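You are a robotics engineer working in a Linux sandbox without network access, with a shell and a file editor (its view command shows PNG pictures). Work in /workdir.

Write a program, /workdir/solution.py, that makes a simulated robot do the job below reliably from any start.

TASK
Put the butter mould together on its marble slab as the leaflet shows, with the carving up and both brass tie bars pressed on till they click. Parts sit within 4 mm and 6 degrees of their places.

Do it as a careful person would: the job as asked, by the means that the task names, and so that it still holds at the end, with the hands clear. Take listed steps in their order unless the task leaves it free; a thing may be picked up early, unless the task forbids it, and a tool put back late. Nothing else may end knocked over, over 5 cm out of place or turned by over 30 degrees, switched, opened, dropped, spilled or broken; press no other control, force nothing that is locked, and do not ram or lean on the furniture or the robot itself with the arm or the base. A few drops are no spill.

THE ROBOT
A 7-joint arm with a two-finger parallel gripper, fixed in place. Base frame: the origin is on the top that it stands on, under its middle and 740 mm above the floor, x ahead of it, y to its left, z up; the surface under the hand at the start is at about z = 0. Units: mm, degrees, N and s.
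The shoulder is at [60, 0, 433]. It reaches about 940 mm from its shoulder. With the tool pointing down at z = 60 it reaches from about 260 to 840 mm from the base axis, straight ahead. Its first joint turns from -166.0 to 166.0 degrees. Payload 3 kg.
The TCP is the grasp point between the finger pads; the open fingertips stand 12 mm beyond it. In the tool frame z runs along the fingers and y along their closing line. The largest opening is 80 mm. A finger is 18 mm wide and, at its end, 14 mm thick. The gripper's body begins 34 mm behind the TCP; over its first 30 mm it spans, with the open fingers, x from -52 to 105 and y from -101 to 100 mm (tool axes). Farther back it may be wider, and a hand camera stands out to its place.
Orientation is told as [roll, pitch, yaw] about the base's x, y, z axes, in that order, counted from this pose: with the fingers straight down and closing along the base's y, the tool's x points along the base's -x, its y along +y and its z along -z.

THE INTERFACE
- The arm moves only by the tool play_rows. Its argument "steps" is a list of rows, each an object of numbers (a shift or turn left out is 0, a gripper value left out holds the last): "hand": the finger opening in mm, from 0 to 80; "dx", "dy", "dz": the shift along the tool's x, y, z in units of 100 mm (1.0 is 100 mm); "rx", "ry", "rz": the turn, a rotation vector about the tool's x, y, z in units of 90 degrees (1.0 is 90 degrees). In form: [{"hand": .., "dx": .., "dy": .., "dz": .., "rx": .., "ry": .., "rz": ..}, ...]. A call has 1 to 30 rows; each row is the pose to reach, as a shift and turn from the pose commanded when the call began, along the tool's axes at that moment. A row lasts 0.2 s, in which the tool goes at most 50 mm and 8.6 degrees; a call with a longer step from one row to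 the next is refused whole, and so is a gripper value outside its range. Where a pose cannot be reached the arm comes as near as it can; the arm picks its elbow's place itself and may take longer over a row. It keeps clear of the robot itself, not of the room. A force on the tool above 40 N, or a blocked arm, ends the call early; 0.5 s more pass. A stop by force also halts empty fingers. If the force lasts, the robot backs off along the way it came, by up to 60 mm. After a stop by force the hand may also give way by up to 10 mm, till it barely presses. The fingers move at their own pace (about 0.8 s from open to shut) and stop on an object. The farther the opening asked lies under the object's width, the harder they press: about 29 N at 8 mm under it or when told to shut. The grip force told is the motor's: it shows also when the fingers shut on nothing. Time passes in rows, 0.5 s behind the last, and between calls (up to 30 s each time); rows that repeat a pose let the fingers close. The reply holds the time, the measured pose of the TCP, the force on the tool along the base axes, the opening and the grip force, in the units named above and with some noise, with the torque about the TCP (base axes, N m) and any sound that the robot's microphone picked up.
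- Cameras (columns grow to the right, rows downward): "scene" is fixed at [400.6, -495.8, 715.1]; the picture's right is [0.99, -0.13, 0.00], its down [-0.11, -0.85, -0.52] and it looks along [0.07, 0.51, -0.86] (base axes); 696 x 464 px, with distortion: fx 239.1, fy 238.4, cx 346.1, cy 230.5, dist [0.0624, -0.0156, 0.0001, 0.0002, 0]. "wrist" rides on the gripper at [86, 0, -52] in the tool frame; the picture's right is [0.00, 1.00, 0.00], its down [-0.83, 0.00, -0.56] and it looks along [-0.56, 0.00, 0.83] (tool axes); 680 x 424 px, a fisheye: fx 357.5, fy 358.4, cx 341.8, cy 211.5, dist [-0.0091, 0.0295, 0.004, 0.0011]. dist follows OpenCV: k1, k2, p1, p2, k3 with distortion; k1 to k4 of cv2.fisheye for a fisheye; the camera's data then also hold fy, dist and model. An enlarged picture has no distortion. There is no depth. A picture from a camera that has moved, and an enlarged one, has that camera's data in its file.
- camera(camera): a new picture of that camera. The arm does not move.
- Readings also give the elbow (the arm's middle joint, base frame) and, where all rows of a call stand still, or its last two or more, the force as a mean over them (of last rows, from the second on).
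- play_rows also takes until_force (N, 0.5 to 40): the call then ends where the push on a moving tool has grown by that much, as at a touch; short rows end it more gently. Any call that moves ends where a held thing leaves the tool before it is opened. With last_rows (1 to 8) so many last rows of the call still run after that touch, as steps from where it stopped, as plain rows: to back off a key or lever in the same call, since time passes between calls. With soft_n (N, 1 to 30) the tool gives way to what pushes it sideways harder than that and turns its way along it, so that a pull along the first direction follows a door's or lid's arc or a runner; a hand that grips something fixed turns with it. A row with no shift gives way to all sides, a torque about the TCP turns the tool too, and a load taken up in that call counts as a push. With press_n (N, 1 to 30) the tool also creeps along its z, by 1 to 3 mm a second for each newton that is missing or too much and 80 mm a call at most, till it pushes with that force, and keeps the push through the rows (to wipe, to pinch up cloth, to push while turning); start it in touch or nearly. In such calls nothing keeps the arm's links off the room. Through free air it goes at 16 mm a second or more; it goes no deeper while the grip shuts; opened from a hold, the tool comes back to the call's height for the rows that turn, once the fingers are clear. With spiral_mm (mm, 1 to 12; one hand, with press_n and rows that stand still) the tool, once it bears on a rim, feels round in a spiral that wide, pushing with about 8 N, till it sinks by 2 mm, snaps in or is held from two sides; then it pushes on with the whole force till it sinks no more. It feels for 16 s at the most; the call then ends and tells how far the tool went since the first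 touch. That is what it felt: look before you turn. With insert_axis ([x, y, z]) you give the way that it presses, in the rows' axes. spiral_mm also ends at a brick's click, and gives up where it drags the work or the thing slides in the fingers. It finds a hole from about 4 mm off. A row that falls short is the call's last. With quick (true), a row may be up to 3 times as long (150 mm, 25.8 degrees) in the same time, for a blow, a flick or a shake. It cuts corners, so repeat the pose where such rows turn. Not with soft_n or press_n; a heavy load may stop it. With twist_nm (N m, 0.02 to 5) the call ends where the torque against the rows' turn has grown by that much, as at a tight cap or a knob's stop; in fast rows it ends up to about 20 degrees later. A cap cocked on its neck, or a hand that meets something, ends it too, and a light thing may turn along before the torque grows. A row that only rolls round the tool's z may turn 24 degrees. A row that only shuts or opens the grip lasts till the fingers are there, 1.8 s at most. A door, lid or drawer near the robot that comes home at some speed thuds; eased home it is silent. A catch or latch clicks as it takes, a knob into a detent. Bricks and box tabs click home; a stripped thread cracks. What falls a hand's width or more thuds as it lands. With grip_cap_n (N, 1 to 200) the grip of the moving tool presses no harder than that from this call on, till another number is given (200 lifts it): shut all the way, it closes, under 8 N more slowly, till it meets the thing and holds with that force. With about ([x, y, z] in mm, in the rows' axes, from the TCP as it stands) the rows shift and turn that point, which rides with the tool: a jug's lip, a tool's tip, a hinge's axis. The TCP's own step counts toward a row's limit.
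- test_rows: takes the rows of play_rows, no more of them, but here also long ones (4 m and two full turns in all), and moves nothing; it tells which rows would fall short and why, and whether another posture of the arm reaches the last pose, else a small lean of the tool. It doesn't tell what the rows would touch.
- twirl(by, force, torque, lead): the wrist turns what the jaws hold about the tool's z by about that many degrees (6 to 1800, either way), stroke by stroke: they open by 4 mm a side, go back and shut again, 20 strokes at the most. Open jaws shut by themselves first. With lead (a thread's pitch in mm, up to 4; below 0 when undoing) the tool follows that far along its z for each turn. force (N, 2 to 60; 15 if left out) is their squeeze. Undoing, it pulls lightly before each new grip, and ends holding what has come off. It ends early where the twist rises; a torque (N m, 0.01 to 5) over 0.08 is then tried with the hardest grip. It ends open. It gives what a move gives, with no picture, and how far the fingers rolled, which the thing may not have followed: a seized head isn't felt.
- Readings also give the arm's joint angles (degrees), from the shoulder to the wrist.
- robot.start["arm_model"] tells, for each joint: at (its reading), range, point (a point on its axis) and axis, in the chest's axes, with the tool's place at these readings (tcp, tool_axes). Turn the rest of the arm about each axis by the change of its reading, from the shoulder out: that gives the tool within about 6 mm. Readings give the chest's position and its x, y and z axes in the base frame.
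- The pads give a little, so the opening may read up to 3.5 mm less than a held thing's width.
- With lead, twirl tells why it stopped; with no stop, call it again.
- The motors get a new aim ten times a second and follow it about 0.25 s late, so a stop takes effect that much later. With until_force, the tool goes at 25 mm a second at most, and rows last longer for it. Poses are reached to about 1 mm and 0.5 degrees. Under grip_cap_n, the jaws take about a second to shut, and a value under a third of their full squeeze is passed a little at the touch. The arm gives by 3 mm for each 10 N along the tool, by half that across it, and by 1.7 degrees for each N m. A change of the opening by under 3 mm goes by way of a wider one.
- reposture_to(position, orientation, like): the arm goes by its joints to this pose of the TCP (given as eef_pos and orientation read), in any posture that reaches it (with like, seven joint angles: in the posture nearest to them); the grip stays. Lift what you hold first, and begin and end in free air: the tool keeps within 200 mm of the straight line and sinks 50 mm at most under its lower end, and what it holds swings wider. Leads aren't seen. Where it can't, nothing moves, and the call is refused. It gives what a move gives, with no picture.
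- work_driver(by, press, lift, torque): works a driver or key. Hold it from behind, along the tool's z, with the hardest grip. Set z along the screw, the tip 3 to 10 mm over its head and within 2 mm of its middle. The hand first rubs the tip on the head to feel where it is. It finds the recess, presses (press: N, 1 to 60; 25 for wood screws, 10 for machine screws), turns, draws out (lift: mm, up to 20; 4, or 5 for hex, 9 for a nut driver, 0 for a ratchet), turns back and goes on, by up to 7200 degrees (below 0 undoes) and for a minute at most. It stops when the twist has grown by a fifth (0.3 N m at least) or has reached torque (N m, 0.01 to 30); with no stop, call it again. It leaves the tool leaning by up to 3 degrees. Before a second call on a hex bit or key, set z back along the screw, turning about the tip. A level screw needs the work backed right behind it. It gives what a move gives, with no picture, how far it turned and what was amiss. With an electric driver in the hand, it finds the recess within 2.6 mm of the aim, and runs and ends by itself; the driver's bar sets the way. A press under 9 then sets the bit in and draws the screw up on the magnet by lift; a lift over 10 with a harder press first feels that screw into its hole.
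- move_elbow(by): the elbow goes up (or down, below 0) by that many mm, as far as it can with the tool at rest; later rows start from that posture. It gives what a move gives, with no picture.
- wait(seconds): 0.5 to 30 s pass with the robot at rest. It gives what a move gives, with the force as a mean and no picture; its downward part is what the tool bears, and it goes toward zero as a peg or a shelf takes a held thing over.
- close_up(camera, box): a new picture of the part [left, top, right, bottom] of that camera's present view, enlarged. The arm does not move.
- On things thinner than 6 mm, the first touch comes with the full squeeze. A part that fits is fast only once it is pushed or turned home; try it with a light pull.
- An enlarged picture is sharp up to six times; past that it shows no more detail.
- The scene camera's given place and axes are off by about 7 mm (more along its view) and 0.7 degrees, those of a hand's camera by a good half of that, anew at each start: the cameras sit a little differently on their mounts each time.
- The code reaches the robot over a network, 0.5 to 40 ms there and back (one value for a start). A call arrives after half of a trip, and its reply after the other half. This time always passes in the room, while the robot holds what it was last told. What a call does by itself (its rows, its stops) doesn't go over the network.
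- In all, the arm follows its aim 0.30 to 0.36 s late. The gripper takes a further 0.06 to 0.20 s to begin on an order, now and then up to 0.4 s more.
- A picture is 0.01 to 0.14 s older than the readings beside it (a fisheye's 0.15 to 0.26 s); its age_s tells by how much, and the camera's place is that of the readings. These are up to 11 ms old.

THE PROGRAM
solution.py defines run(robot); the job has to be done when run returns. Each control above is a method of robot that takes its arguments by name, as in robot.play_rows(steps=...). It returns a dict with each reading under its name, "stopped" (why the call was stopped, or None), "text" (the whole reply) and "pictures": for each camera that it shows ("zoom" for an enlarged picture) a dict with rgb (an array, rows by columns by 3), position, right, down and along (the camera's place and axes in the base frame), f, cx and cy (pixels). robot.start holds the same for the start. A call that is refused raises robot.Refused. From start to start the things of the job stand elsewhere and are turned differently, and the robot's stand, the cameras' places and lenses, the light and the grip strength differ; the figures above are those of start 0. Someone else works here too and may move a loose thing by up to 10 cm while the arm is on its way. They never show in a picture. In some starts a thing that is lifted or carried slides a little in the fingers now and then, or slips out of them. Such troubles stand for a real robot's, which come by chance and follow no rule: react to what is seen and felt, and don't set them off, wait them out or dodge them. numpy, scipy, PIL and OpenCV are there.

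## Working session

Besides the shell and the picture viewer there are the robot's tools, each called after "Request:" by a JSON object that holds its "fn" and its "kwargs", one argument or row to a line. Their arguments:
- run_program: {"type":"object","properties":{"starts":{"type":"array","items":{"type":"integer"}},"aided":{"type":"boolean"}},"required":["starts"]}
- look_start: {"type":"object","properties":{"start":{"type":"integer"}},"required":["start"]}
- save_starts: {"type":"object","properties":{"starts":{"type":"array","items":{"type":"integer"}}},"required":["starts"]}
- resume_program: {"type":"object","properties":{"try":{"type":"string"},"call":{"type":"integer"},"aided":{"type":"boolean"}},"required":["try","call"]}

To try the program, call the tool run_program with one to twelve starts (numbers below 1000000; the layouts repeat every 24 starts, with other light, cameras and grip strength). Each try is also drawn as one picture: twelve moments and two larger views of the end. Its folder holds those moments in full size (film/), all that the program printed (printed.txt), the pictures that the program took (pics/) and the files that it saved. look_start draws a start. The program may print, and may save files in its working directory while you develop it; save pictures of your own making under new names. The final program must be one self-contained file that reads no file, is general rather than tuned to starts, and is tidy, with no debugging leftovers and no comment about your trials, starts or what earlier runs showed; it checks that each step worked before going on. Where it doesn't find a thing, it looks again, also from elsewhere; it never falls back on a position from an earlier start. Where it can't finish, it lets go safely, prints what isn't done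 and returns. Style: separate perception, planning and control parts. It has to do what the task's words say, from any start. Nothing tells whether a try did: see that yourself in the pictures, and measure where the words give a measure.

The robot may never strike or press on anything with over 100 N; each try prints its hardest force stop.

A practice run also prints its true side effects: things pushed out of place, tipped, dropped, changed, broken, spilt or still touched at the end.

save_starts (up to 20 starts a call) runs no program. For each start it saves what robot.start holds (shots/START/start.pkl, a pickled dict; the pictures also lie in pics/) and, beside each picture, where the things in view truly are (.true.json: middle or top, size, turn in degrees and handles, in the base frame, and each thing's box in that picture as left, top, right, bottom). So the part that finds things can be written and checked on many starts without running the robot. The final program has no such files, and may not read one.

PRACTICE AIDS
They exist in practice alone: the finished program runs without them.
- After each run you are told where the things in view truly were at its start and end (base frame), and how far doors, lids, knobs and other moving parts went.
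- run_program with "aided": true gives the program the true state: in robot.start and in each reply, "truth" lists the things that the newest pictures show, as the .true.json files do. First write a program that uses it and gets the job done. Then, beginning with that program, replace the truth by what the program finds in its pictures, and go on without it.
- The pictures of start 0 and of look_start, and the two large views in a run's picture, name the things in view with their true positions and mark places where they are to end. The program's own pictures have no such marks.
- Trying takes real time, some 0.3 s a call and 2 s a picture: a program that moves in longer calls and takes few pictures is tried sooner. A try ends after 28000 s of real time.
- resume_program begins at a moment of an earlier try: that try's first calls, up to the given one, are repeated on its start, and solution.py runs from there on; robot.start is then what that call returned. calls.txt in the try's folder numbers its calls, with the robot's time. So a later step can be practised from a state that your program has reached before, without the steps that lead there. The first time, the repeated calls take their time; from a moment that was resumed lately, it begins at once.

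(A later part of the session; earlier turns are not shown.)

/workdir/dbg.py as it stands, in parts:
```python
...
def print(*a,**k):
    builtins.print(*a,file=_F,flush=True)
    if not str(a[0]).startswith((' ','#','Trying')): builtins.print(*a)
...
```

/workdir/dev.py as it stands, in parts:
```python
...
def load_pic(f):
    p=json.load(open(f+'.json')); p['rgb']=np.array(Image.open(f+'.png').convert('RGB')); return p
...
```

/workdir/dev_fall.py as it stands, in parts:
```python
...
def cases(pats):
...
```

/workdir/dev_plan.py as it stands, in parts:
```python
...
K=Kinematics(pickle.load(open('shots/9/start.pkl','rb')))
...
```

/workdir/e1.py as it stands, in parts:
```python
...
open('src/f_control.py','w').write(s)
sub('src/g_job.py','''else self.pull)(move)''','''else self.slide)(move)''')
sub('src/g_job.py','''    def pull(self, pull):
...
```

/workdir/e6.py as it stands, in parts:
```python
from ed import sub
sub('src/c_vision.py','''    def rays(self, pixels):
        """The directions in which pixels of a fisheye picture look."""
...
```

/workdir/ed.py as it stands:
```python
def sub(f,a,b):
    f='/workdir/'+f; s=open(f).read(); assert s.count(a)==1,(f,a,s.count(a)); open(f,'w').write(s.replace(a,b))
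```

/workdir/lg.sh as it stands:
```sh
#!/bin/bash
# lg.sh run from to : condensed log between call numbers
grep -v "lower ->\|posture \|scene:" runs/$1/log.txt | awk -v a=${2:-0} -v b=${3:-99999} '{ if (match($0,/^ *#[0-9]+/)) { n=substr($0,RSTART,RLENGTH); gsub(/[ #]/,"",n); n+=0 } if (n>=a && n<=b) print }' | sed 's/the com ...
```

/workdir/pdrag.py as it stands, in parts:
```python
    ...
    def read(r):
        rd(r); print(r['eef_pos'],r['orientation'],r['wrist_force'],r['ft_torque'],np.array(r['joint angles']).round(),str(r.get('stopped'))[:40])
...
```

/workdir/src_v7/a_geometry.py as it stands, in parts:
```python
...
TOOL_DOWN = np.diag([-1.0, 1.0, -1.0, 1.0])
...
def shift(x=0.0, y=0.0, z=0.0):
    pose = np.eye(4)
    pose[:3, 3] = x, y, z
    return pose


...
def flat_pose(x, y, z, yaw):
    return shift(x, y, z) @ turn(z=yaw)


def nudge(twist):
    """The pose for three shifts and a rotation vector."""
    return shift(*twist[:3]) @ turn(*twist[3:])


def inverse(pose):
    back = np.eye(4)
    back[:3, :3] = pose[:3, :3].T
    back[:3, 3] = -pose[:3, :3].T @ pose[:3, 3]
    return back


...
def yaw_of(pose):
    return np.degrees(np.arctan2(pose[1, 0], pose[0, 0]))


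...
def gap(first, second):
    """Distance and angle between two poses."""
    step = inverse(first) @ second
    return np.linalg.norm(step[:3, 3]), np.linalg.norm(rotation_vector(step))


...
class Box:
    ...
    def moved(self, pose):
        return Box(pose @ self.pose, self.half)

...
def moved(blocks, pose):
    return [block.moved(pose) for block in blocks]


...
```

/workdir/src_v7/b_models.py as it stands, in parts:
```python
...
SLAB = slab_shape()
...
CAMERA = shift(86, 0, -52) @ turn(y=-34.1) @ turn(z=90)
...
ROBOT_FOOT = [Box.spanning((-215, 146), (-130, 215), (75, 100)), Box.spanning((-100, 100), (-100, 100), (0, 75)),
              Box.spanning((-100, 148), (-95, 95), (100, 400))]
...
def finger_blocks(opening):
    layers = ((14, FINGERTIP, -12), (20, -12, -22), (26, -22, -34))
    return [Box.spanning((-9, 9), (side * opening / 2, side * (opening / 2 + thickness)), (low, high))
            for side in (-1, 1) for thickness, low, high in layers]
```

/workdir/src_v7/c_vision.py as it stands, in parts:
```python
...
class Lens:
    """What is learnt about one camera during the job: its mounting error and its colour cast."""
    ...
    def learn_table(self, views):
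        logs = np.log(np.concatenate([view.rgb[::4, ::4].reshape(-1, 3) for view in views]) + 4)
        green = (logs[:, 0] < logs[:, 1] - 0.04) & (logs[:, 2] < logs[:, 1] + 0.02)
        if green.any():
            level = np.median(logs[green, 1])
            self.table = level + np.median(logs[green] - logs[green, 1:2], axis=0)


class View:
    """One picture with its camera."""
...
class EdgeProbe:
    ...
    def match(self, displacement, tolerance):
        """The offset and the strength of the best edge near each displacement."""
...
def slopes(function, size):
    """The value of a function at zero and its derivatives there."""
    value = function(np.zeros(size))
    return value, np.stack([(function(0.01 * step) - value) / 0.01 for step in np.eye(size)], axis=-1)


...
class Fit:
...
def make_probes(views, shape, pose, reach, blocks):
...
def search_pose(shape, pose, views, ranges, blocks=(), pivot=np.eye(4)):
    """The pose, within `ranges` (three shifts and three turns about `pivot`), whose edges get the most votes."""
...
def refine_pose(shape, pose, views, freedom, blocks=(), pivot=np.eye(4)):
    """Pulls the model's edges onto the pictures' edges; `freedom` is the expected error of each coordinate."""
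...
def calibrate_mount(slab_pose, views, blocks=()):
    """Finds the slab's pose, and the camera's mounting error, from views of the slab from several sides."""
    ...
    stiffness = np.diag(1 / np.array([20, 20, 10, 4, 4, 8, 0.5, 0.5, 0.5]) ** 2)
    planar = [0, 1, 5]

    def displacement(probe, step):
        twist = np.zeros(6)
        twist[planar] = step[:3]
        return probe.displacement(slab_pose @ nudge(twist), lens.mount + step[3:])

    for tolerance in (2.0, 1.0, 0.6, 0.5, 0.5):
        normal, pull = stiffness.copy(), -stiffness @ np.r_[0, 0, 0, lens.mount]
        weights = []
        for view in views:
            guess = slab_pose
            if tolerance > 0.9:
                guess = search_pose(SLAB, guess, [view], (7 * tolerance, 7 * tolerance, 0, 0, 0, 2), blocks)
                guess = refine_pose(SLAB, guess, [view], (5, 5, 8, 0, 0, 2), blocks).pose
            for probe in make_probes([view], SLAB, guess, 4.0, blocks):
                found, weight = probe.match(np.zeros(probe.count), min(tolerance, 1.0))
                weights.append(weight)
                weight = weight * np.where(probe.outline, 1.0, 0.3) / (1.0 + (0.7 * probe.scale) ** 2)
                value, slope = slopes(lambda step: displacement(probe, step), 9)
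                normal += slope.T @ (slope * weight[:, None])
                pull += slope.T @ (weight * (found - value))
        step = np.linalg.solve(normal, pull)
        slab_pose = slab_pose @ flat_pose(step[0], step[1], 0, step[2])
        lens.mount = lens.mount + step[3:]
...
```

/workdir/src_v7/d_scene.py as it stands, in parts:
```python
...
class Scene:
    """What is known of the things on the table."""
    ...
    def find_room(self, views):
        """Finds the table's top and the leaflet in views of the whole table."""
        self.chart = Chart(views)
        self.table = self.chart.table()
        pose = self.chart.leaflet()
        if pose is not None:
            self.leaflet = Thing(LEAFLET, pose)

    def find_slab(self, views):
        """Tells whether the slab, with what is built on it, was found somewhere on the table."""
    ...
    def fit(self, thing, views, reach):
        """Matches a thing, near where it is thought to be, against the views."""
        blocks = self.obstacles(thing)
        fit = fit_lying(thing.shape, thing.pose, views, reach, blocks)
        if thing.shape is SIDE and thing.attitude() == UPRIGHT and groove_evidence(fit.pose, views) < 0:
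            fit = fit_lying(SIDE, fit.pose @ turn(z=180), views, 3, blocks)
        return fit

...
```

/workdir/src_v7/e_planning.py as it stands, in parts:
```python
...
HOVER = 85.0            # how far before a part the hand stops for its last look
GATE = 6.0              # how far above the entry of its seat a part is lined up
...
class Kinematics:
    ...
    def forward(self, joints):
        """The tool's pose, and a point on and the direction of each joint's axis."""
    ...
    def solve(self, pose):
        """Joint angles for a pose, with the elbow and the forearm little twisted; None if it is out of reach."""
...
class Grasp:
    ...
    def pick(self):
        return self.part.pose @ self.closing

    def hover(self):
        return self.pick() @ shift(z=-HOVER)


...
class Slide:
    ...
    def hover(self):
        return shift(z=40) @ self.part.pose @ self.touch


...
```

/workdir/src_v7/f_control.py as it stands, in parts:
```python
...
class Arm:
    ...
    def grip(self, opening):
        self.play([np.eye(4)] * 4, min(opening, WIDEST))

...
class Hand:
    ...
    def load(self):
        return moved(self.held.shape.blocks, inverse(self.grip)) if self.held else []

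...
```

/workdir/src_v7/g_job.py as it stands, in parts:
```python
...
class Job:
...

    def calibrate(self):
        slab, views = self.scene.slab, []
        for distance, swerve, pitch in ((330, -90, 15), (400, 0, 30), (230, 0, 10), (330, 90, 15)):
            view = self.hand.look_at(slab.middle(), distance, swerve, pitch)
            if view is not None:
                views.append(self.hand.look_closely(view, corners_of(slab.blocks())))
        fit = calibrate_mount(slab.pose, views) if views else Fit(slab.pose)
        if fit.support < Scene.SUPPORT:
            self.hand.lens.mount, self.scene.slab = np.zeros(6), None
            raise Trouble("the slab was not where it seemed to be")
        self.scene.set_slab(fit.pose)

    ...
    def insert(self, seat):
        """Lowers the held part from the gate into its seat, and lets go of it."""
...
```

```bash
cd /workdir && cat > dev_cal.py <<'E'
import sys; sys.path.insert(0,'/workdir')
from dev import *
def rounds(run):
    fs=sorted(glob.glob('runs/'+run+'/pics/*.json'),key=lambda f:int(os.path.basename(f).split('_')[0]))
    fs=[f[:-5] for f in fs if 'true' not in f and not os.path.basename(f).startswith('000')]
    out=[];z=[i for i,f in enumerate(fs) if f.endswith('zoom')]
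    groups=[]
    for i in z:
        if groups and i-groups[-1][-1]==2: groups[-1].append(i)
        else: groups.append([i])
    for g in groups: out.append(([f for f in fs[max(g[0]-11,0):g[0]-1] if f.endswith('wrist')],[fs[i] for i in g]))
    return out
def mk(f,lens,ref=None):
    p=load_pic(f); v=View(p,lens)
    w=v if ref is None else View(load_pic(ref),lens)
    v.covers=moved(finger_blocks(80),w.given@inverse(CAMERA))+ROBOT_FOOT
    return v
def prep(run):
    res=[]
    for sv,zs in rounds(run):
        lens=Lens(); views=[mk(f,lens) for f in sv]; lens.learn_table(views); sc=Scene(); sc.find_room(views); ok=sc.find_slab(views)
        zv=[mk(f,lens,'%s/%03d_wrist'%(os.path.dirname(f),int(os.path.basename(f).split('_')[0])-1)) for f in zs]
        res.append((sc.slab.pose if ok else None,zv,views))
    return res
if __name__=='__main__':
    for run in sys.argv[1:]:
        for pose,zv,_ in prep(run):
            print(run,'start',pose[:3,3],'%.1f'%yaw_of(pose))
            for k in range(3):
                t=time.time(); fit=calibrate_mount(pose,zv); pose=fit.pose
                print('    ',fit.pose[:3,3],'%.1f sup %.2f'%(yaw_of(fit.pose),fit.support),zv[0].lens.mount,'%.1fs'%(time.time()-t))
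E
python dev_cal.py 043_start181 044_start181 043_start241 043_start174; nproc
```

```text
043_start181 start [495.97 218.79   0.  ] 130.8
     [491.85 222.11   0.  ] 131.5 sup 0.30 [-6.55 -3.24 -6.55  0.11  0.98 -0.4 ] 0.6s
     [492.63 221.37   0.  ] 130.6 sup 0.95 [  0.39   1.53 -14.07   0.28   0.16   0.37] 0.6s
     [492.63 221.37   0.  ] 130.6 sup 0.95 [  0.39   1.53 -14.07   0.28   0.16   0.37] 0.6s
043_start181 start [498.68 226.63  -0.  ] 130.8
     [492.94 221.42  -0.  ] 131.2 sup 0.49 [  3.34   0.32 -13.04   0.15  -0.24  -0.39] 0.6s
     [492.61 221.43  -0.  ] 130.4 sup 0.94 [  0.54   1.86 -14.1    0.35   0.1    0.52] 0.6s
     [492.61 221.43  -0.  ] 130.4 sup 0.94 [  0.54   1.86 -14.1    0.35   0.1    0.52] 0.6s
044_start181 start [495.73 218.54   0.  ] 130.9
     [493.47 220.34   0.  ] 130.0 sup 0.44 [  5.54  -1.19 -11.04   0.04  -0.93   0.63] 0.6s
     [492.72 221.38   0.  ] 130.4 sup 0.93 [  0.42   2.15 -14.15   0.4    0.12   0.55] 0.6s
     [492.72 221.38   0.  ] 130.4 sup 0.93 [  0.42   2.15 -14.15   0.4    0.12   0.55] 0.6s
044_start181 start [498.63 226.91  -0.  ] 130.8
     [492.64 221.34  -0.  ] 130.5 sup 0.92 [  0.61   1.69 -14.07   0.34   0.09   0.43] 0.6s
     [492.64 221.34  -0.  ] 130.5 sup 0.92 [  0.61   1.69 -14.07   0.34   0.09   0.43] 0.6s
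     [492.64 221.34  -0.  ] 130.5 sup 0.92 [  0.61   1.69 -14.07   0.34   0.09   0.43] 0.6s
043_start241 start [247.65 254.37  -0.  ] 34.5
     [250.32 253.09  -0.  ] 35.3 sup 0.92 [-2.17  0.56 -8.27  0.03  0.12 -0.68] 0.5s
     [250.32 253.09  -0.  ] 35.3 sup 0.92 [-2.17  0.56 -8.27  0.03  0.12 -0.68] 0.5s
     [250.32 253.09  -0.  ] 35.3 sup 0.92 [-2.17  0.56 -8.27  0.03  0.12 -0.68] 0.5s
043_start174 start [347.98 -47.4    0.  ] 128.8
     [347.81 -45.23   0.  ] 129.1 sup 0.94 [ 1.18 -2.46  2.79 -0.03  0.14 -0.28] 0.6s
     [347.81 -45.23   0.  ] 129.1 sup 0.94 [ 1.18 -2.46  2.79 -0.03  0.14 -0.28] 0.6s
     [347.81 -45.23   0.  ] 129.1 sup 0.94 [ 1.18 -2.46  2.79 -0.03  0.14 -0.28] 0.6s
2
```

```bash
cd /workdir && sed -n 260,502p src/d_scene.py
```

```text
        if part in self.parts:
            self.remove(part)
            self.leads.append((part.shape, part.middle() * (1, 1, 0) + 20 * UP))

    def built(self, shape=None):
        return [part for part in self.parts if part.seat is not None and shape in (None, part.shape)]

    def is_free(self, seat, shape):
        return not any(np.allclose(part.seat[:3, 3], seat[:3, 3]) for part in self.built(shape))

    def table_margin(self, points):
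        """How far inside the table's edges the outermost of the points lies."""
        return self.table[self.chart.cells_at(points)].min()

    def set_slab(self, pose):
        self.slab = self.slab or Thing(SLAB, pose)
        self.slab.pose, self.slab_lost = pose, False
        for part in self.built():
            part.pose = pose @ part.seat

    def build_in(self, part, seat):
        part.seat, part.pose = seat, self.slab.pose @ seat

    def find_room(self, views):
        """Finds the table's top and the leaflet in views of the whole table."""
        self.chart = Chart(views)
        self.table = self.chart.table()
        pose = self.chart.leaflet()
        if pose is not None:
            self.leaflet = Thing(LEAFLET, pose)

    def find_slab(self, views):
        """Tells whether the slab, with what is built on it, was found somewhere on the table."""
        mould, top, best = self.mould(), self.chart.outline(), None
        poses = [pose for _, pose in Chart(self.screened(views)).candidates(mould)] if views else []
        for pose in [pose for pose in poses if top[self.chart.cells_at(pose[None, :3, 3])][0]][:3]:
            if self.slab and np.dot(pose[:3, 0], self.slab.pose[:3, 0]) < 0:
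                pose = pose @ turn(z=180)
            fit = fit_lying(mould, pose, nearest_views(views, pose[:3, 3] + SLAB_TOP * UP, 1), 15)
            if fit.support > (best.support + 0.1 if best else 0.35):
                best = fit
        if best:
            self.set_slab(best.pose)
        return best is not None

    def screened(self, views):
        """The views with the leaflet, whose drawings look like parts, blanked out."""
        return [view.behind(self.leaflet.blocks()) for view in views] if self.leaflet else views

    def in_stand(self, pose):
        return self.stand is not None and self.stand.blocks()[0].distance(pose[:3, 3] * (1, 1, 0) + UP) < 0

    def find_parts(self, views, *area):
        """Adds the missing parts that the views show."""
        views = self.screened(views)
        chart = Chart(views, *area)
        for shape in (SIDE, END, BAR):
            if self.missing(shape):
                self.parts += self.confirm(shape, chart.candidates(shape), views, self.missing(shape))
        lacking = [shape for shape in (PLATE, PRESS) if self.missing(shape)]
        if lacking:
            found = self.confirm(PLATE, chart.candidates(PLATE), views, len(lacking))
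            found.sort(key=lambda thing: self.press_evidence(thing.pose, views))
            if len(found) < len(lacking):
                lacking = [PRESS if self.press_evidence(thing.pose, views) > 0.85 else PLATE for thing in found]
            for shape, thing in zip(lacking, found):
                thing.shape = shape
                self.locate(thing, nearest_views(views, thing.middle(), 3), 5)
                self.parts.append(thing)

    @staticmethod
    def press_evidence(pose, views):
        return knob_evidence(pose, views) - 3 * carving_evidence(pose, nearest_views(views, pose[:3, 3], 3))

    def find_stand(self, views, *area):
        views = self.screened(views)
        chart, blocks, best = Chart(views, *area), self.obstacles(self.stand), 0.6
        for score, pose in chart.footprints(chart.layer("any wood", 14), *STAND.size[:2])[:2]:
            near = nearest_views(views, pose[:3, 3] + 20 * UP, 2)
            for fit in (fit_lying(STAND, pose @ turn(z=flip), near, 15, blocks) for flip in (0, 180)):
                if score + fit.support > best:
                    best, self.stand = score + fit.support, Thing(STAND, fit.pose)

    def follow_stand(self, views):
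        """Updates the stand's pose if the views show it."""
        if self.stand is None:
            return
        fit = self.fit(self.stand, views, 12)
        if fit.support > self.SUPPORT and fit.doubt < 1:
            self.stand.pose = fit.pose
        elif fit.support < 0.7 * self.SUPPORT and fit.count > 200:
            self.find_stand(views, self.stand.middle(), (300, 300))

    def confirm(self, shape, candidates, views, count):
        """The best candidates whose edges show in the pictures and that keep clear of known things."""
        ranked = []
        for score, pose in candidates[:count + 3]:
            thing = Thing(shape, pose @ shift(z=STAND_FLOOR * self.in_stand(pose)))
            if score > 0.4 * candidates[0][0] and separation(thing.blocks(), self.obstacles(self.stand)) > -6:
                fit = self.fit(thing, nearest_views(views, thing.middle(), 3), 8)
                if fit.support > 0.8 * self.SUPPORT:
                    ranked.append((score + fit.support, Thing(shape, fit.pose)))
        chosen = []
        for _, thing in sorted(ranked, key=lambda entry: -entry[0]):
            if all(separation(thing.blocks(), other.blocks()) > 2 for other in chosen):
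                chosen.append(thing)
        return chosen[:count]

    def fit(self, thing, views, reach):
        """Matches a thing, near where it is thought to be, against the views."""
        blocks = self.obstacles(thing)
        fit = fit_lying(thing.shape, thing.pose, views, reach, blocks)
        if thing.shape is SIDE and thing.attitude() == UPRIGHT and groove_evidence(fit.pose, views) < 0:
            fit = fit_lying(SIDE, fit.pose @ turn(z=180), views, 3, blocks)
        return fit

    def slots(self, shape, place, views):
        """The poses that the views suggest for a board in each free slot of the stand near a place."""
        for x in SLOTS.get(shape, ()) if self.stand else ():
            pose = self.stand.pose @ flat_pose(x, 0, STAND_FLOOR, 90)
            free = separation(moved(shape.blocks, pose), self.obstacles(self.stand)) > 0
            if free and np.linalg.norm(pose[:3, 3] - place) < Hunt.REACH:
                yield search_pose(shape, pose, views, (12, 3, 0, 10, 0, 3), self.obstacles())

    def find_fallen(self, shape, place, views, seats):
        """Adds a missing part that lies in whatever way near a place, or in a seat; tells which, or None."""
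        blocks, views = self.obstacles(), self.screened(views)
        hunt, best, part = Hunt(shape, place, views, self.things()), 0.7, None
        guesses = [*hunt.best(4), *self.slots(shape, place, views)]
        for pose, heading in itertools.product(guesses, LOOKALIKES[shape][:2]):
            fit = refine_pose(shape, shape.turned(pose, heading), views, (3, 3, 3, 5, 5, 5), blocks, shape.middle())
            merit = fit.support + hunt.scores((fit.pose @ shape.middle())[None])[0]
            if merit > best and fit.support > 0.8 * self.SUPPORT and fit.doubt < 4:
                best, part = merit, Thing(shape, settled(shape, fit.pose))
        if part is None:
            fits = [self.seating(Thing(shape, self.slab.pose @ seat, seat), views) for seat in seats]
            fit = max((fit for fit in fits if fit.count > 100), key=lambda fit: fit.support, default=None)
            if fit is None or fit.support < self.SUPPORT:
                return None
            part = Thing(shape, fit.pose)
        self.parts.append(part)
        return part

    def orient(self, part, views):
        """Settles which face of a bar has the holes, or of the plate the carving."""
        views = [view.behind(self.obstacles(part)) for view in views]
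        poses = [part.shape.turned(part.pose, heading) for heading in LOOKALIKES[part.shape]]
        part.pose = max(poses, key=lambda pose: MARKS[part.shape](pose, views) + 0.005 * pose[2, 2])

    def review(self, blocks, views, *without):
        """Follows the things near some blocks, and notes those that are gone."""
        for part in self.loose():
            if part not in without and separation(blocks, part.blocks()) < 70:
                fit = self.fit(part, views, 12)
                if fit.support > 0.8 * self.SUPPORT:
                    part.pose = fit.pose
                elif fit.count > 40:
                    self.forget(part)
        if separation(blocks, self.slab.blocks()) < 40:
            self.locate_mould(views)

    def check_parts(self, view, *without):
        """Forgets the loose parts in whose places a view shows the bare table."""
        for part in self.loose():
            core = part.shape.middle() @ np.diag(np.r_[np.maximum(np.array(part.shape.size) / 2 - 8, 0), 1])
            points = transform(part.pose @ core, list(itertools.product((-1, -0.5, 0, 0.5, 1), repeat=3)))
            seen = view.sees(points, margin=5) & (np.linalg.norm(points - view.eye(), axis=1) < 330)
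            bare = likeness("table", view.colours(view.project(points[None])), view.lens)[0]
            if part not in without and (bare * seen).mean() > 0.25:
                self.forget(part)

    def strays(self, shape, views):
        """Places where views of the whole table show a part's material, but nothing is known."""
        places = []
        for place in Chart([view.behind(self.obstacles()) for view in views]).blobs(shape.material):
            known = min(block.distance(place + 5 * UP) for block in self.obstacles() + ROBOT_FOOT)
            if known > 15 and all(np.linalg.norm(place - other) > 120 for other in places):
                places.append(place + 20 * UP)
        return places[:2]

    def locate(self, thing, views, reach):
        """Updates a thing's pose; tells whether it was there."""
        fit = self.fit(thing, views, reach)
        there = fit.support > (self.SUPPORT if fit.doubt < 2.5 else 0.7)
        if there:
            thing.pose = fit.pose
        return there

    def mould(self, *without):
        """The slab and the parts that are built in, as one shape."""
        return replace(SLAB, members=[(part.shape, part.seat) for part in self.built() if part not in without])

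    def locate_mould(self, views, *without):
        """Updates the slab's pose, or notes that it is gone; tells whether the views fixed its pose."""
        mould, pose = self.mould(*without), self.slab.pose
        blocks = [block for part in self.loose() + list(without) for block in part.blocks()]
        pose = shift(z=-pose[2, 3]) @ pose
        fits = [refine_pose(mould, search_pose(mould, pose, views, ranges, blocks), views, (5, 5, 1.5, 0, 0, 2), blocks)
                for ranges in ((3, 3, 2, 0, 0, 1), (10, 10, 0, 0, 0, 4))]
        fit = max(fits, key=lambda fit: fit.support)
        if fit.support > self.SUPPORT and fit.doubt < 1.5:
            self.set_slab(fit.pose)
            return True
        self.slab_lost |= fit.support <= self.SUPPORT and fit.count >= 25
        return False

    def locate_held(self, part, tool, views):
        """Updates the pose of a part that is between the fingers; tells whether it was seen there."""
        shape, held, knob = part.shape, inverse(tool) @ part.pose, part.shape is PRESS
        pivot = shape.middle() @ turn(*-rotation_vector(held))
        freedom = (2, 2, 2, 3, 3, 4) if knob else (2, 0.3, 1.5, 0.5, 1.5, 1.5)
        best = refine_pose(shape, part.pose, views, freedom, (), pivot)
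        bar = max(best.merit + 0.06, self.SUPPORT)
        slips = [(0, 0, swing) for swing in range(-90, 91, 10)]
        slips += [(x, z, 0) for x in (0, 21, -21) for z in (0, 14, 27) if x or z]
        for x, z, swing in sorted(slips, key=np.linalg.norm):
            start, size = tool @ shift(x, 0, z) @ turn(y=swing) @ held, np.linalg.norm((x, z, swing))
            sinks = (start @ shape.middle())[2, 3] < part.middle()[2] + 1
            if best.merit < 0.85 if size <= 20 else sinks and best.support < 0.55:
                start = search_pose(shape, start, views, (11, 6 * knob, 8, 0, 6, 6 * knob), (), pivot)
                fit = refine_pose(shape, start, views, freedom, (), pivot)
                if fit.merit > bar + size / 300 and fit.support > 0.5 and fit.count > 30:
                    best, bar = fit, fit.merit
        if best.support > self.SUPPORT:
            part.pose = best.pose
        return best.support > self.SUPPORT

    def seating(self, part, views):
        """How a part that was let go at its seat lies: the fit of its pose."""
        blocks, home = self.obstacles(part), self.slab.pose @ part.seat
        freedom = (1.5, 1.5, 3, 1, 3, 1.5)
        near = refine_pose(part.shape, home, views, freedom, blocks)
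        raised = search_pose(part.shape, shift(z=6) @ home, views, (2, 2, 7, 0, 5, 0), blocks)
        raised = refine_pose(part.shape, raised, views, freedom, blocks)
        return raised if raised.support > near.support + 0.08 else near

    def is_home(self, part, views):
        """Whether a part that was built in looks as it should."""
        self.locate_mould(views, part)
        fit = self.seating(part, views)
        offset = inverse(part.pose) @ fit.pose
        placed = fit.support > 0.8 * self.SUPPORT and offset[2, 3] < 2.2 and is_near(np.eye(4), offset, 4, 2.5)
        return placed or fit.count < 25
```

```bash
cd /workdir && cat > dev_cal2.py <<'E'
# cases: real pictures, with the given camera place falsified by a drawn mount error
import sys; sys.path.insert(0,'/workdir')
from dev_cal import *
runs=sorted(os.path.basename(r) for r in glob.glob('runs/04[0134]_*'))
k=int(sys.argv[1]); rng=np.random.default_rng(k); cases=[]
for run in runs[k::2]:
    pose,zv,sv=prep(run)[-1]; lens=zv[0].lens
    for _ in range(3): fit=calibrate_mount(pose,zv); pose=fit.pose
    print(run,'sup %.2f'%fit.support,lens.mount,flush=True)
    true=[v.pose() for v in zv+sv]
    for rep in range(4):
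        m=rng.normal(size=6)*np.array([2.2,2.2,5,.35,.35,.35])*1.8; m[2]-=2
        for v,T in zip(zv+sv,true): v.given=T@inverse(nudge(m))
        lens.mount=np.zeros(6); sc=Scene(); sc.find_room(sv); ok=sc.find_slab(sv)
        cases.append(dict(run=run,m=m,true=true,slab=pose,start=sc.slab.pose if ok else None))
pickle.dump(cases,open('cal_cases%d.pkl'%k,'wb'))
E
(OMP_NUM_THREADS=1 python dev_cal2.py 0 > cal0.txt 2>&1 &) ; OMP_NUM_THREADS=1 timeout 560 python dev_cal2.py 1 > cal1.txt 2>&1; cat cal0.txt cal1.txt
```

```text
040_start152 sup 0.92 [-1.1  -0.63 -6.14  0.14 -0.06  0.25]
040_start157 sup 0.96 [-1.92 -4.   -4.21  0.16  0.54 -0.07]
040_start159 sup 0.94 [-2.23 -0.79 -5.35  0.42 -0.61  0.43]
040_start169 sup 0.93 [ 2.36  1.42 -1.57  0.23 -0.06 -0.23]
040_start178 sup 0.92 [-2.53 -2.87 -2.6  -0.3  -0.57  0.33]
040_start193 sup 0.90 [ 1.53  0.19 -4.51  0.48 -0.43  0.38]
041_start160 sup 0.93 [ 2.16 -1.08 -7.98  0.11 -0.12  0.57]
041_start162 sup 0.92 [ 3.11  5.8  -1.08  0.15  0.33  0.03]
041_start165 sup 0.92 [-2.01  3.77 11.94 -0.03 -0.29  0.15]
041_start167 sup 0.89 [-2.43 -1.42  0.26  0.37 -0.01  0.45]
041_start170 sup 0.94 [ 2.91 -1.08 -6.    0.13 -0.19  0.22]
041_start172 sup 0.93 [ 0.82  1.64 -7.68  0.14  0.33 -0.06]
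043_start174 sup 0.94 [ 1.18 -2.46  2.79 -0.03  0.14 -0.28]
043_start177 sup 0.91 [2.22 3.67 2.86 0.14 0.35 0.08]
043_start180 sup 0.94 [-0.27  2.88 -6.62  0.01 -0.32  0.18]
043_start182 sup 0.91 [ 3.92 -1.91 -9.66 -0.27 -0.2   0.3 ]
043_start200 sup 0.93 [-4.18  0.63 -2.72 -0.22  0.6  -0.28]
043_start211 sup 0.92 [-2.68 -4.92  1.48  0.09  0.05 -0.25]
044_start174 sup 0.93 [ 1.09 -2.71  2.79 -0.09  0.19 -0.43]
044_start241 sup 0.92 [-2.42  0.72 -8.25  0.07  0.17 -0.82]
040_start156 sup 0.91 [-0.84  2.83 -3.65 -0.2   0.09 -0.36]
040_start158 sup 0.91 [ 1.45 -0.17 -7.23  0.1  -0.3  -0.26]
040_start163 sup 0.92 [ 0.55 -0.27 -4.22  0.31  0.09  0.07]
040_start176 sup 0.93 [-2.23  2.17 -0.68 -0.04  0.38 -0.22]
040_start187 sup 0.92 [ 0.34  2.25  3.96 -0.17  0.06  0.17]
040_start217 sup 0.87 [ 0.6   3.1  -2.48  0.07 -0.16 -0.05]
041_start161 sup 0.90 [ 0.33 -2.73  0.43  0.29  0.01  0.13]
041_start164 sup 0.93 [  3.21  -4.16 -10.21   0.04  -0.18   0.11]
041_start166 sup 0.89 [-0.71  0.04  4.24  0.25 -0.01 -0.59]
041_start168 sup 0.95 [ 1.82  3.76 -3.97 -0.22  0.01 -0.13]
041_start171 sup 0.93 [-3.02  3.21 10.18  0.6  -0.03 -0.11]
041_start173 sup 0.91 [-1.77 -2.22  3.21 -0.42 -0.16 -0.06]
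043_start175 sup 0.94 [-4.25  2.26  0.21  0.16  0.08  0.06]
043_start179 sup 0.93 [ 2.38  5.9  -3.5   0.6   0.1  -0.1 ]
043_start181 sup 0.94 [  0.54   1.86 -14.1    0.35   0.1    0.52]
043_start183 sup 0.92 [-1.59 -0.71 -0.01  0.01 -0.    0.09]
043_start202 sup 0.92 [ 0.79  1.38 -0.55  0.12  0.01 -0.11]
043_start241 sup 0.92 [-2.17  0.56 -8.27  0.03  0.12 -0.68]
044_start181 sup 0.92 [  0.61   1.69 -14.07   0.34   0.09   0.43]
```

```bash
cd /workdir && cat > dev_cal3.py <<'E'
import sys; sys.path.insert(0,'/workdir')
from dev_cal import *
import dev
cases=pickle.load(open('cal_cases0.pkl','rb'))+pickle.load(open('cal_cases1.pkl','rb'))
def variant(rounds):
    def cal(slab_pose, views, blocks=()):
        lens = views[0].lens
        stiffness = np.diag(1 / np.array([20, 20, 10, 4, 4, 8, 0.5, 0.5, 0.5]) ** 2)
        planar = [0, 1, 5]
        def displacement(probe, step):
            twist = np.zeros(6)
            twist[planar] = step[:3]
            return probe.displacement(slab_pose @ nudge(twist), lens.mount + step[3:])
        for reach,depth,tolerance in rounds:
            normal, pull = stiffness.copy(), -stiffness @ np.r_[0, 0, 0, lens.mount]
            weights = []
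            for view in views:
                guess = slab_pose
                if reach:
                    guess = search_pose(SLAB, guess, [view], (reach,reach,depth, 0, 0, 2), blocks)
                    guess = refine_pose(SLAB, guess, [view], (5, 5, 8, 0, 0, 2), blocks).pose
                for probe in make_probes([view], SLAB, guess, 4.0, blocks):
                    found, weight = probe.match(np.zeros(probe.count), tolerance)
                    weights.append(weight)
                    weight = weight * np.where(probe.outline, 1.0, 0.3) / (1.0 + (0.7 * probe.scale) ** 2)
                    value, slope = slopes(lambda step: displacement(probe, step), 9)
                    normal += slope.T @ (slope * weight[:, None])
                    pull += slope.T @ (weight * (found - value))
            step = np.linalg.solve(normal, pull)
            slab_pose = slab_pose @ flat_pose(step[0], step[1], 0, step[2])
            lens.mount = lens.mount + step[3:]
        weights = np.concatenate(weights)
        return Fit(slab_pose, float(weights.mean()), len(weights), 0.0)
    return cal
fine=[(0,0,.6),(0,0,.5),(0,0,.5)]
V={'src':calibrate_mount,
 'a':variant([(20,20,1),(14,14,1),(7,7,1)]+fine),
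 'b':variant([(24,24,1),(16,16,1),(10,10,1),(6,6,1)]+fine),
 'c':variant([(20,0,1),(14,0,1),(14,0,1),(7,0,1)]+fine)}
V={k:V[k] for k in sys.argv[1:]}
res={k:[] for k in V}; last=None
for c in cases:
    if c['run']!=last:
        sv,zs=rounds(c['run'])[-1]; lens=Lens(); lens.learn_table([mk(f,lens) for f in sv]); last=c['run']
        zv=[mk(f,lens,'%s/%03d_wrist'%(os.path.dirname(f),int(os.path.basename(f).split('_')[0])-1)) for f in zs]
    if c['start'] is None: print('no slab',c['run'],c['m']); continue
    for v,T in zip(zv,c['true']): v.given=T@inverse(nudge(c['m']))
    for k,f in V.items():
        lens.mount=np.zeros(6); fit=f(c['start'],zv); e=np.abs(lens.mount-c['m'])[:3].max()
        res[k].append((fit.support,e))
        if e>1.2 and (k!='src' or len(V)==1): print(k,c['run'],'sup %.2f e %.1f'%(fit.support,e),c['m'],'start off %.0f'%gap(c['start'],c['slab'])[0])
for k,r in res.items():
    r=np.array(r); bad=r[:,1]>1.2
    print(k,len(r),'bad',bad.sum(),'supports of bad',np.sort(r[bad,0]),'least good',np.sort(r[~bad,0])[:4])
E
(OMP_NUM_THREADS=1 python dev_cal3.py src a > cal0.txt 2>&1 &) ; OMP_NUM_THREADS=1 timeout 570 python dev_cal3.py b c > cal1.txt 2>&1; cat cal0.txt cal1.txt
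```

```text
src 156 bad 26 supports of bad [0.22 0.23 0.26 0.3  0.31 0.33 0.35 0.35 0.35 0.36 0.36 0.37 0.38 0.4  0.43 0.43 0.45 0.51 0.51 0.52 0.53 0.54 0.55 0.62 0.66 0.67] least good [0.64 0.69 0.74 0.76]
a 156 bad 0 supports of bad [] least good [0.87 0.87 0.87 0.87]
c 043_start241 sup 0.64 e 1.7 [  4.68  -3.97 -22.52   0.48  -0.75  -0.21] start off 7
b 156 bad 0 supports of bad [] least good [0.87 0.87 0.87 0.87]
c 156 bad 1 supports of bad [0.64] least good [0.87 0.87 0.87 0.87]
```

```bash
cd /workdir && cat ed.py && python - <<'E'
from ed import sub
sub('src/c_vision.py','''    for tolerance in (2.0, 1.0, 0.6, 0.5, 0.5):
        normal, pull = stiffness.copy(), -stiffness @ np.r_[0, 0, 0, lens.mount]''','''    for reach, tolerance in ((24, 1.0), (16, 1.0), (10, 1.0), (6, 1.0), (0, 0.6), (0, 0.5), (0, 0.5)):
        normal, pull = stiffness.copy(), -stiffness @ np.r_[0, 0, 0, lens.mount]''')
sub('src/c_vision.py','''            if tolerance > 0.9:
                guess = search_pose(SLAB, guess, [view], (7 * tolerance, 7 * tolerance, 0, 0, 0, 2), blocks)''','''            if reach:
                guess = search_pose(SLAB, guess, [view], (reach, reach, reach, 0, 0, 2), blocks)''')
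sub('src/c_vision.py','np.zeros(probe.count), min(tolerance, 1.0))','np.zeros(probe.count), tolerance)')
sub('src/g_job.py','''    def calibrate(self):
''','''    def calibrate(self):
        """Learns the camera's errors from close views of the slab; each further survey makes it less demanding."""
''')
sub('src/g_job.py','''        if fit.support < Scene.SUPPORT:
            self.hand.lens.mount''','''        if fit.support < max(0.85 - 0.1 * self.surveys, Scene.SUPPORT):
            self.hand.lens.mount''')
E
cat > t.py <<'E'
from dev import *
st=pickle.load(open('shots/6/start.pkl','rb')); K=Kinematics(st); print(st['arm_model']['range'])
for yaw in (-51,-6,39,84,129,-96,-141):
    print('yaw',yaw)
    for z in (230,200,185,168,160,140,120,101):
        q=K.solve(flat_pose(347,-46,z,yaw)@TOOL_DOWN); print('  ',z,None if q is None else q.round(1))
    if yaw==39: break
print(K.forward(np.array([85.5, -2.0, -100.4, 173.9, -17.6, 6.0, 53.7]))[0][:3,3])
E
python t.py
```

```text
def sub(f,a,b):
    f='/workdir/'+f; s=open(f).read(); assert s.count(a)==1,(f,a,s.count(a)); open(f,'w').write(s.replace(a,b))
[[-164.0, 164.0], [-99.0, 99.0], [-164.0, 164.0], [6.0, 174.0], [-164.0, 164.0], [-33.0, 179.0], [-209.0, 119.0]]
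yaw -51
   230 [-49.6 -25.8  54.3 173.   44.3  30.4  12.7]
   200 [-55.4 -14.7  59.5 173.   41.7  19.3  14.2]
   185 [-62.9  -8.9  65.6 173.   37.4  13.4  16.8]
   168 [-95.5   3.8  76.8 172.9 -30.8   7.2  62.9]
   160 [ 28.9   3.5 -30.5 173.   24.5   4.3  25. ]
   140 [ -9.1   8.7   0.  172.7   0.   -1.4  41.9]
   120 [ -9.1  14.8   0.  171.2   0.   -6.   41.9]
   101 [ -9.1  20.4   0.  169.5   0.  -10.   41.9]
yaw -6
   230 [-49.6 -25.8  54.3 173.   44.3  30.4 -32.3]
   200 [-55.4 -14.7  59.4 173.   41.6  19.3 -30.7]
   185 [-62.9  -8.9  65.6 173.   37.4  13.4 -28.2]
   168 [-95.5   3.8  76.8 172.9 -30.8   7.2  17.9]
   160 [ 28.9   3.5 -30.5 173.   24.5   4.3 -20. ]
   140 [ -9.1   8.7   0.  172.7   0.   -1.4  -3.1]
   120 [ -9.1  14.8   0.  171.2   0.   -6.   -3.1]
   101 [ -9.1  20.4   0.  169.5   0.  -10.   -3.1]
yaw 39
   230 [-49.6 -25.8  54.3 173.   44.3  30.4 -77.3]
   200 [-55.3 -14.7  59.4 173.   41.6  19.2 -75.7]
   185 [-62.9  -8.9  65.6 173.   37.4  13.4 -73.2]
   168 [-95.5   3.8  76.8 172.9 -30.8   7.2 -27.2]
   160 [ 28.9   3.5 -30.5 173.   24.5   4.3 -64.9]
   140 [ -9.1   8.7   0.  172.7   0.   -1.4 -48.1]
   120 [ -9.1  14.8   0.  171.2   0.   -6.  -48.1]
   101 [ -9.1  20.4   0.  169.5   0.  -10.  -48.1]
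[346.97 -46.15 167.82]
```

```bash
cd /workdir && cat dev_stress.py
```

```text
from dev_plan import *
import dev_plan
LAY=pickle.load(open('layouts.pkl','rb'))
def base(n):
    sc,_=scene_of({'things':LAY[n][-1][1]}); sc.table_margin=lambda p:100
    return sc
_c={}
def scene_for(seed):
    import copy
    r=np.random.default_rng(seed); n=seed%24
    if n not in _c: _c[n]=base(n)
    b=_c[n]; sc=Scene(); sc.table_margin=b.table_margin
    sc.slab=Thing(SLAB,b.slab.pose.copy()); sc.stand=Thing(STAND,b.stand.pose.copy())
    sc.leaflet=Thing(LEAFLET,b.leaflet.pose@flat_pose(r.normal(0,6),r.normal(0,3),0,r.normal(0,0.8))) if b.leaflet else None
    sc.parts=[Thing(p.shape,p.pose@shift(*r.normal(0,1,2))) for p in b.parts]
    note=''
    if MODE!='noise':
        c={'slab':[sc.slab],'plate':sc.loose(PLATE)}.get(MODE) or [p for p in sc.parts if p.pose[2,3]<3]
        t=c[r.integers(len(c))]; p0=t.pose
        for k in range(100):
            a=r.uniform(0,2*np.pi); d=r.uniform(25,100); t.pose=shift(d*np.cos(a),d*np.sin(a))@p0
            if separation(t.blocks(),sc.obstacles(t)+ROBOT_FOOT[1:2])>10 and t.pose[0,3]>-20: break
        else: t.pose=p0
        note='%s->(%.0f,%.0f) foot%.0f leaf%.0f '%(t.shape.name,*t.pose[:2,3],separation(t.blocks(),ROBOT_FOOT),separation(t.blocks(),sc.leaflet.blocks()) if sc.leaflet else -1)
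    return sc,note
def f(seed):
    sc,note=scene_for(seed); dev_plan.true_scene=lambda n:sc
    return seed,note,plan_layout(seed%24,K)
MODE=os.environ.get('MODE','noise')
if __name__=='__main__':
    from multiprocessing import Pool
    seeds=eval(sys.argv[1]); bad=0; t0=time.time(); extra=0
    with Pool(2) as p:
        for s,note,r in p.imap(f,seeds):
            extra+='[' in r
            if '!!' in r or len(sys.argv)>2: bad+='!!' in r; print(s,note,r[:260],flush=True)
    print(MODE,'bad',bad,'of',len(seeds),'with extra moves',extra,'%.0fs'%(time.time()-t0))
```

```bash
cd /workdir && cat dev_plan.py
```

```text
from dev import *
import json
def true_scene(n):
    th=layout(n)
    for f in glob.glob('runs/0*_start%d/survey.pkl'%n): th+= [t for w in pickle.load(open(f,'rb'))[0] for t in w['truth']]
    sc=Scene(); seen=[]; sc.table_margin=lambda p:100
    for t in th:
        if any(u['name']==t['name'] and np.linalg.norm(np.subtract(u['centre'],t['centre']))<10 for u in seen): continue
        seen.append(t); T=true_pose(t)
        if 'slab' in t['name']: sc.set_slab(T)
        elif 'leaflet' in t['name']: sc.leaflet=Thing(LEAFLET,T@shift(y=-97))
        elif 'stand' in t['name']: sc.stand=Thing(STAND,T)
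        else: sc.parts.append(Thing(SH[t['name']],T))
    return sc

def plan_layout(n,K):
    sc=true_scene(n); P=Planner(K,sc); out=[]; t0=time.time()
    def reach(pose,opening,part=None,load=()):
        C=P.clearance(opening,part,load=load); l=C.way_out(pose); return l
    for shape in (PLATE,SIDE,SIDE,END,END,BAR,BAR,PRESS):
        if not sc.loose(shape): out.append('--'); continue
        note=''; g=None
        for k in range(6):
            gs=[g for g in map(P.grasp_to_advance,sc.loose(shape)) if g]
            gs=[g for g in gs if g.part.attitude()==UPRIGHT]
            if gs: g=min(gs,key=lambda g:g.awkwardness); break
            m,part=P.next_move(sc.loose(shape)) or (None,None)
            if m is None: break
            if isinstance(m,Grasp) and m.part is part and P.seat_for(part,m.grip) is not None: g=m; note+='<any>'; break
            away=None if m.part is part else part.middle()
            if isinstance(m,Slide):
                note+='[%s %d lean %d at %s%s]'%('drag' if m.on_top else 'push',np.linalg.norm(m.step),np.degrees(np.arccos(-m.touch[2,2])),transform(m.touch,(0,0,12))[:2].round(),'' if reach(shift(z=40)@part.pose@m.touch,0) else '!!landing'); part.pose=shift(*m.step)@part.pose
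            else:
                pl=P.parking(m.part,m.grip,away); note+='[park %s %s%s]'%(m.part.shape.name,None if pl is None else pl[:2,3].round(),' !!att' if pl is not None and attitude(m.part.shape,pl) else '')
                if pl is None: break
                m.part.pose=m.part.shape.righted(pl)
        if not g: out.append('!!FAIL '+shape.name+note); part=sc.loose(shape)[0]; part.seat=[s for s in HANDLING[shape].seats if sc.is_free(s,shape)][0]; sc.set_slab(sc.slab.pose); continue
        seat=P.seat_for(g.part,g.grip); H=HANDLING[shape]
        load=moved(shape.blocks,inverse(g.grip))
        l1=reach(g.hover(),g.opening()); l2=reach(shift(z=HOVER)@g.pick(),g.width(),g.part,load)
        l3=reach(shift(z=H.entry+GATE)@sc.slab.pose@seat@g.grip,g.width(),g.part,load)
        if any(l is None for l in(l1,l2,l3)): note+='!!landing%s'%[l is not None for l in(l1,l2,l3)]
        elif P.clearance(g.width(),g.part,load=load).route(l2[-1],l3[-1]) is None: note+='!!route'
        pitch=np.degrees(np.arcsin(g.grip[0,2])); roll=gap(g.grip,g.closing)[1]
        out.append(note+('ok' if g.awkwardness<4 else '%s(o%d h%d p%d r%d%s)'%(shape.name[:4],round(g.grip[0,3]),g.grip[2,3],round(pitch),round(roll),'S' if roll>1 and g.part.pose[2,3]>3 else '')))
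        g.part.seat=seat; sc.set_slab(sc.slab.pose)
    return '%d %s %.0fs '%(n,'' if sc.leaflet else 'noleaf',time.time()-t0)+' '.join(out)
K=Kinematics(pickle.load(open('shots/9/start.pkl','rb')))
def _f(n): return plan_layout(n,K)
if __name__=='__main__':
    from multiprocessing import Pool
    with Pool(2) as p:
        for r in p.imap(_f,list(map(int,sys.argv[1:])) if sys.argv[1:] else range(24)): print(r,flush=True)
```

```bash
cd /workdir && python - <<'E'
s=open('dev_plan.py').read()
s=s.replace("        pitch=np.degrees(np.arcsin(g.grip[0,2]))","""        for tag,poses in (('seat',[shift(z=h)@sc.slab.pose@seat@g.grip for h in np.linspace(0,max(H.entry+GATE,30),4)]),('pick',[g.pick(),g.hover(),shift(z=HOVER)@g.pick()])):
            qs=[q for q in map(K.solve,poses) if q is not None]; q=max(qs,key=lambda q:q[3]+abs(q[4])/100)
            if q[3]>171: note+='{%s %s %.1f/%.0f}'%(shape.name[:4],tag,q[3],q[4])
        pitch=np.degrees(np.arcsin(g.grip[0,2]))""")
open('dev_plan.py','w').write(s)
E
export OMP_NUM_THREADS=1; python dev_stress.py "range(24)" v
```

```text
0  0  3s {carv pick 172.2/-49}carv(o0 h19 p-30 r0) ok {side seat 173.0/50}side(o30 h48 p0 r0) {end  seat 172.8/0}ok ok {tie  seat 173.0/34}ok {tie  pick 173.0/25}tie (o-12 h15 p0 r0) {butt seat 173.0/-33}ok
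1  1  33s [park butter press [ 320. -203.]][drag 90 lean 19 at [4. 7.]]{carv pick 173.0/29}carv(o0 h16 p10 r0) {side seat 171.3/-0}ok ok ok {end  seat 173.0/47}end (o-12 h52 p0 r0) ok {tie  seat 172.9/39}tie (o0 h16 p10 r0) ok
2  2  3s ok side(o-12 h48 p0 r0) side(o30 h48 p0 r12S) ok end (o-12 h52 p0 r0) {tie  pick 173.0/27}ok ok ok
3  3  1s ok ok side(o74 h48 p0 r0) ok end (o12 h52 p0 r0) tie (o-24 h15 p0 r0) tie (o24 h16 p-10 r0) ok
4  4  2s {carv pick 173.0/44}carv(o-15 h16 p10 r0) {side seat 173.0/45}ok ok ok ok ok {tie  pick 173.0/-42}tie (o0 h16 p10 r0) {butt seat 172.3/-0}{butt pick 173.0/-44}ok
5  5  2s {carv pick 173.0/-37}carv(o0 h18 p-20 r0) ok side(o-12 h38 p0 r8) ok ok ok tie (o24 h19 p-30 r0) ok
6  6  3s ok ok side(o30 h38 p-10 r0) {end  seat 173.0/45}ok ok ok tie (o-24 h19 p30 r0) {butt seat 173.0/-24}{butt pick 173.0/-16}ok
7  7  2s carv(o0 h19 p-30 r0) ok side(o12 h38 p-20 r0) end (o12 h46 p0 r0) ok ok ok ok
8  8  11s [drag 90 lean 0 at [ 0. -0.]]ok ok side(o30 h38 p-10 r8S) ok end (o12 h46 p0 r0) ok tie (o-24 h15 p0 r0) {butt pick 171.5/-0}ok
9  9  2s ok ok ok ok ok {tie  pick 173.0/20}tie (o-12 h15 p0 r0) {tie  pick 173.0/-37}tie (o24 h16 p-10 r0) ok
10  10  37s [park tie bar [ 370. -113.]][drag 120 lean 19 at [-0. -6.]]{carv pick 173.0/35}carv(o0 h16 p10 r0) ok side(o30 h38 p0 r0) end (o-12 h46 p0 r0) end (o-12 h52 p0 r0) ok {tie  pick 173.0/-37}tie (o0 h16 p-10 r0) ok
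11  11  7s [park butter press [ 455. -144.]][park carved plate [289. 237.]]ok ok side(o74 h38 p0 r24S) ok ok {tie  pick 173.0/28}ok tie (o12 h19 p-30 r0) ok
12  12  3s carv(o15 h18 p-20 r0) {side seat 173.0/46}side(o-12 h48 p0 r0) side(o30 h38 p0 r8) {end  seat 173.0/16}ok ok {tie  seat 173.0/44}ok {tie  pick 173.0/-29}tie (o0 h16 p10 r0) {butt seat 171.6/-0}ok
13  13  2s ok ok side(o30 h38 p0 r0) end (o12 h46 p0 r0) ok ok {tie  pick 173.0/-49}tie (o24 h16 p-10 r0) ok
14  14  6s [park carved plate [377.  91.]]ok ok side(o12 h38 p0 r8) end (o12 h46 p0 r0) ok tie (o-12 h16 p10 r0) [drag 60 lean 0 at [-0. -0.]]ok butt(o0 h62 p7 r0)
15  15  3s ok ok ok end (o12 h46 p0 r0) end (o12 h40 p-10 r0) ok {tie  pick 173.0/-32}tie (o0 h16 p10 r0) ok
16  16  2s ok ok side(o-12 h48 p0 r0) end (o12 h46 p0 r0) ok {tie  pick 173.0/-37}tie (o0 h16 p-10 r0) tie (o24 h20 p-40 r0) ok
17  17  2s carv(o30 h16 p-10 r0) ok ok ok end (o12 h46 p0 r0) ok {tie  pick 173.0/-40}tie (o0 h16 p10 r0) ok
18  18  3s {carv pick 173.0/26}ok side(o30 h48 p0 r0) side(o74 h38 p-20 r0) ok ok {tie  pick 171.3/0}ok tie (o-24 h18 p20 r0) ok
19  19  30s [park butter press [ 301. -287.]][drag 120 lean 19 at [-4. -7.]]{carv pick 173.0/-46}carv(o0 h16 p-10 r0) {side pick 172.7/0}ok side(o-12 h48 p0 r0) ok ok ok tie (o-24 h19 p30 r0) ok
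20  20  4s {carv pick 173.0/50}carv(o-30 h16 p10 r0) {side seat 171.7/-0}ok {side seat 173.0/23}side(o30 h38 p-10 r0) end (o-12 h46 p0 r0) {end  seat 173.0/-42}end (o-12 h40 p10 r0) ok {tie  seat 173.0/-48}{tie  pick 173.0/-22}tie (o-12 h16 p10 r0) {butt seat 173.
21  21  5s [park carved plate [377.  91.]]ok ok side(o74 h38 p-20 r0) ok ok {tie  pick 173.0/27}tie (o-24 h15 p0 r0) <any>{tie  pick 173.0/25}tie (o36 h18 p-20 r0) ok
22  22  2s {carv pick 173.0/-44}carv(o30 h16 p-10 r0) ok side(o-74 h38 p10 r0) ok end (o12 h52 p0 r0) ok {tie  pick 173.0/39}tie (o-12 h16 p10 r0) {butt pick 173.0/-0}ok
23  23  2s ok ok side(o74 h38 p0 r0) ok end (o12 h46 p0 r0) ok {tie  pick 173.0/37}tie (o12 h16 p-10 r0) ok
noise bad 0 of 24 with extra moves 7 91s
```

```bash
cd /workdir && for r in 043_start241 044_start241 040_start169; do echo $r; awk '{printf "%s:%.1f%s ", $1,$2-p,($4=="play_rows"?"":substr($4,1,1)); p=$2}' runs/$r/calls.txt | tr ' ' '\n' | sed -n 88,125p | tr '\n' ' '; echo; done; W=330 ./lg.sh 040_start169 85 125
```

```text
043_start241
88:2.3 89:0.9 90:0.8 91:2.7 92:1.2 93:1.6 94:2.9 95:16.2 96:4.4 97:5.1 98:1.7r 99:1.9r 100:4.3 101:1.0w 102:0.0c 103:2.2 104:3.0 105:1.6 106:2.3 107:2.2 108:2.3 109:1.7 110:1.8 111:1.3 112:1.5 113:4.5 114:4.1 115:1.6r 116:1.5r 117:1.7r 118:1.0w 119:0.1c 120:5.0 121:2.0r 122:1.0w 123:0.0c 124:1.7 125:1.1w 
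044_start241
88:2.3 89:0.9 90:2.8 91:1.1 92:1.6 93:2.9 94:17.4 95:4.0 96:4.4 97:1.7r 98:1.8r 99:4.4 100:1.0w 101:0.0c 102:2.2 103:3.1 104:1.7 105:2.3 106:2.3 107:2.2 108:2.3 109:2.3 110:2.2 111:2.1 112:1.5 113:4.8 114:5.3 115:0.9r 116:3.3r 117:1.2r 118:1.4r 119:1.0w 120:0.0c 121:3.2 122:1.4r 123:1.0w 124:0.0c 125:4.4 
040_start169
88:0.0c 89:2.7 90:2.3 91:2.6 92:1.2 93:1.6 94:2.9 95:14.9 96:4.1 97:4.4 98:1.7r 99:1.8r 100:4.4 101:1.0w 102:0.1c 103:2.1 104:3.0 105:1.8 106:2.2 107:2.3 108:2.3 109:2.3 110:2.2 111:2.0 112:1.9 113:1.3 114:1.1 115:5.1 116:4.8 117:1.5r 118:1.5r 119:1.0w 120:0.1c 121:4.4 122:1.7r 123:1.6r 124:1.0w 125:0.0c 
#88 t153 put_down(P([ 319.9 -203.4 0. ] 0))
#94 t166 slide(Slide(carved plate at [215.5 38.3] by [ 82.7 -35.4]))
 carved plate -> True [ 1.2 -0. 0. 0. -0. 0.2] sup 0.87 n311 d0.1
 orient ['0.109', '0.000'] up [ 0. 0. 100.]
 #111 play_rows pos [289.8, 7.3, 30.6] op 0.0: stopped in row 8: the force on the tool passed its limit at 40 N (the readings are from after the stop); 
#112 t221 search(carved plate, [294.1 6.7 20. ])
 stand moved [-5.2 -3.2 0.1]
 fallen carved plate -> [283.8 9.9 8. ] att 0 up [ -0. 0. 100.] true None
 fallen carved plate -> [283.9 10. 8. ] att 2 up [ -0. -0. -100.] true None
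 orient ['0.000', '0.318'] up [ -0. 0. 100.]
```

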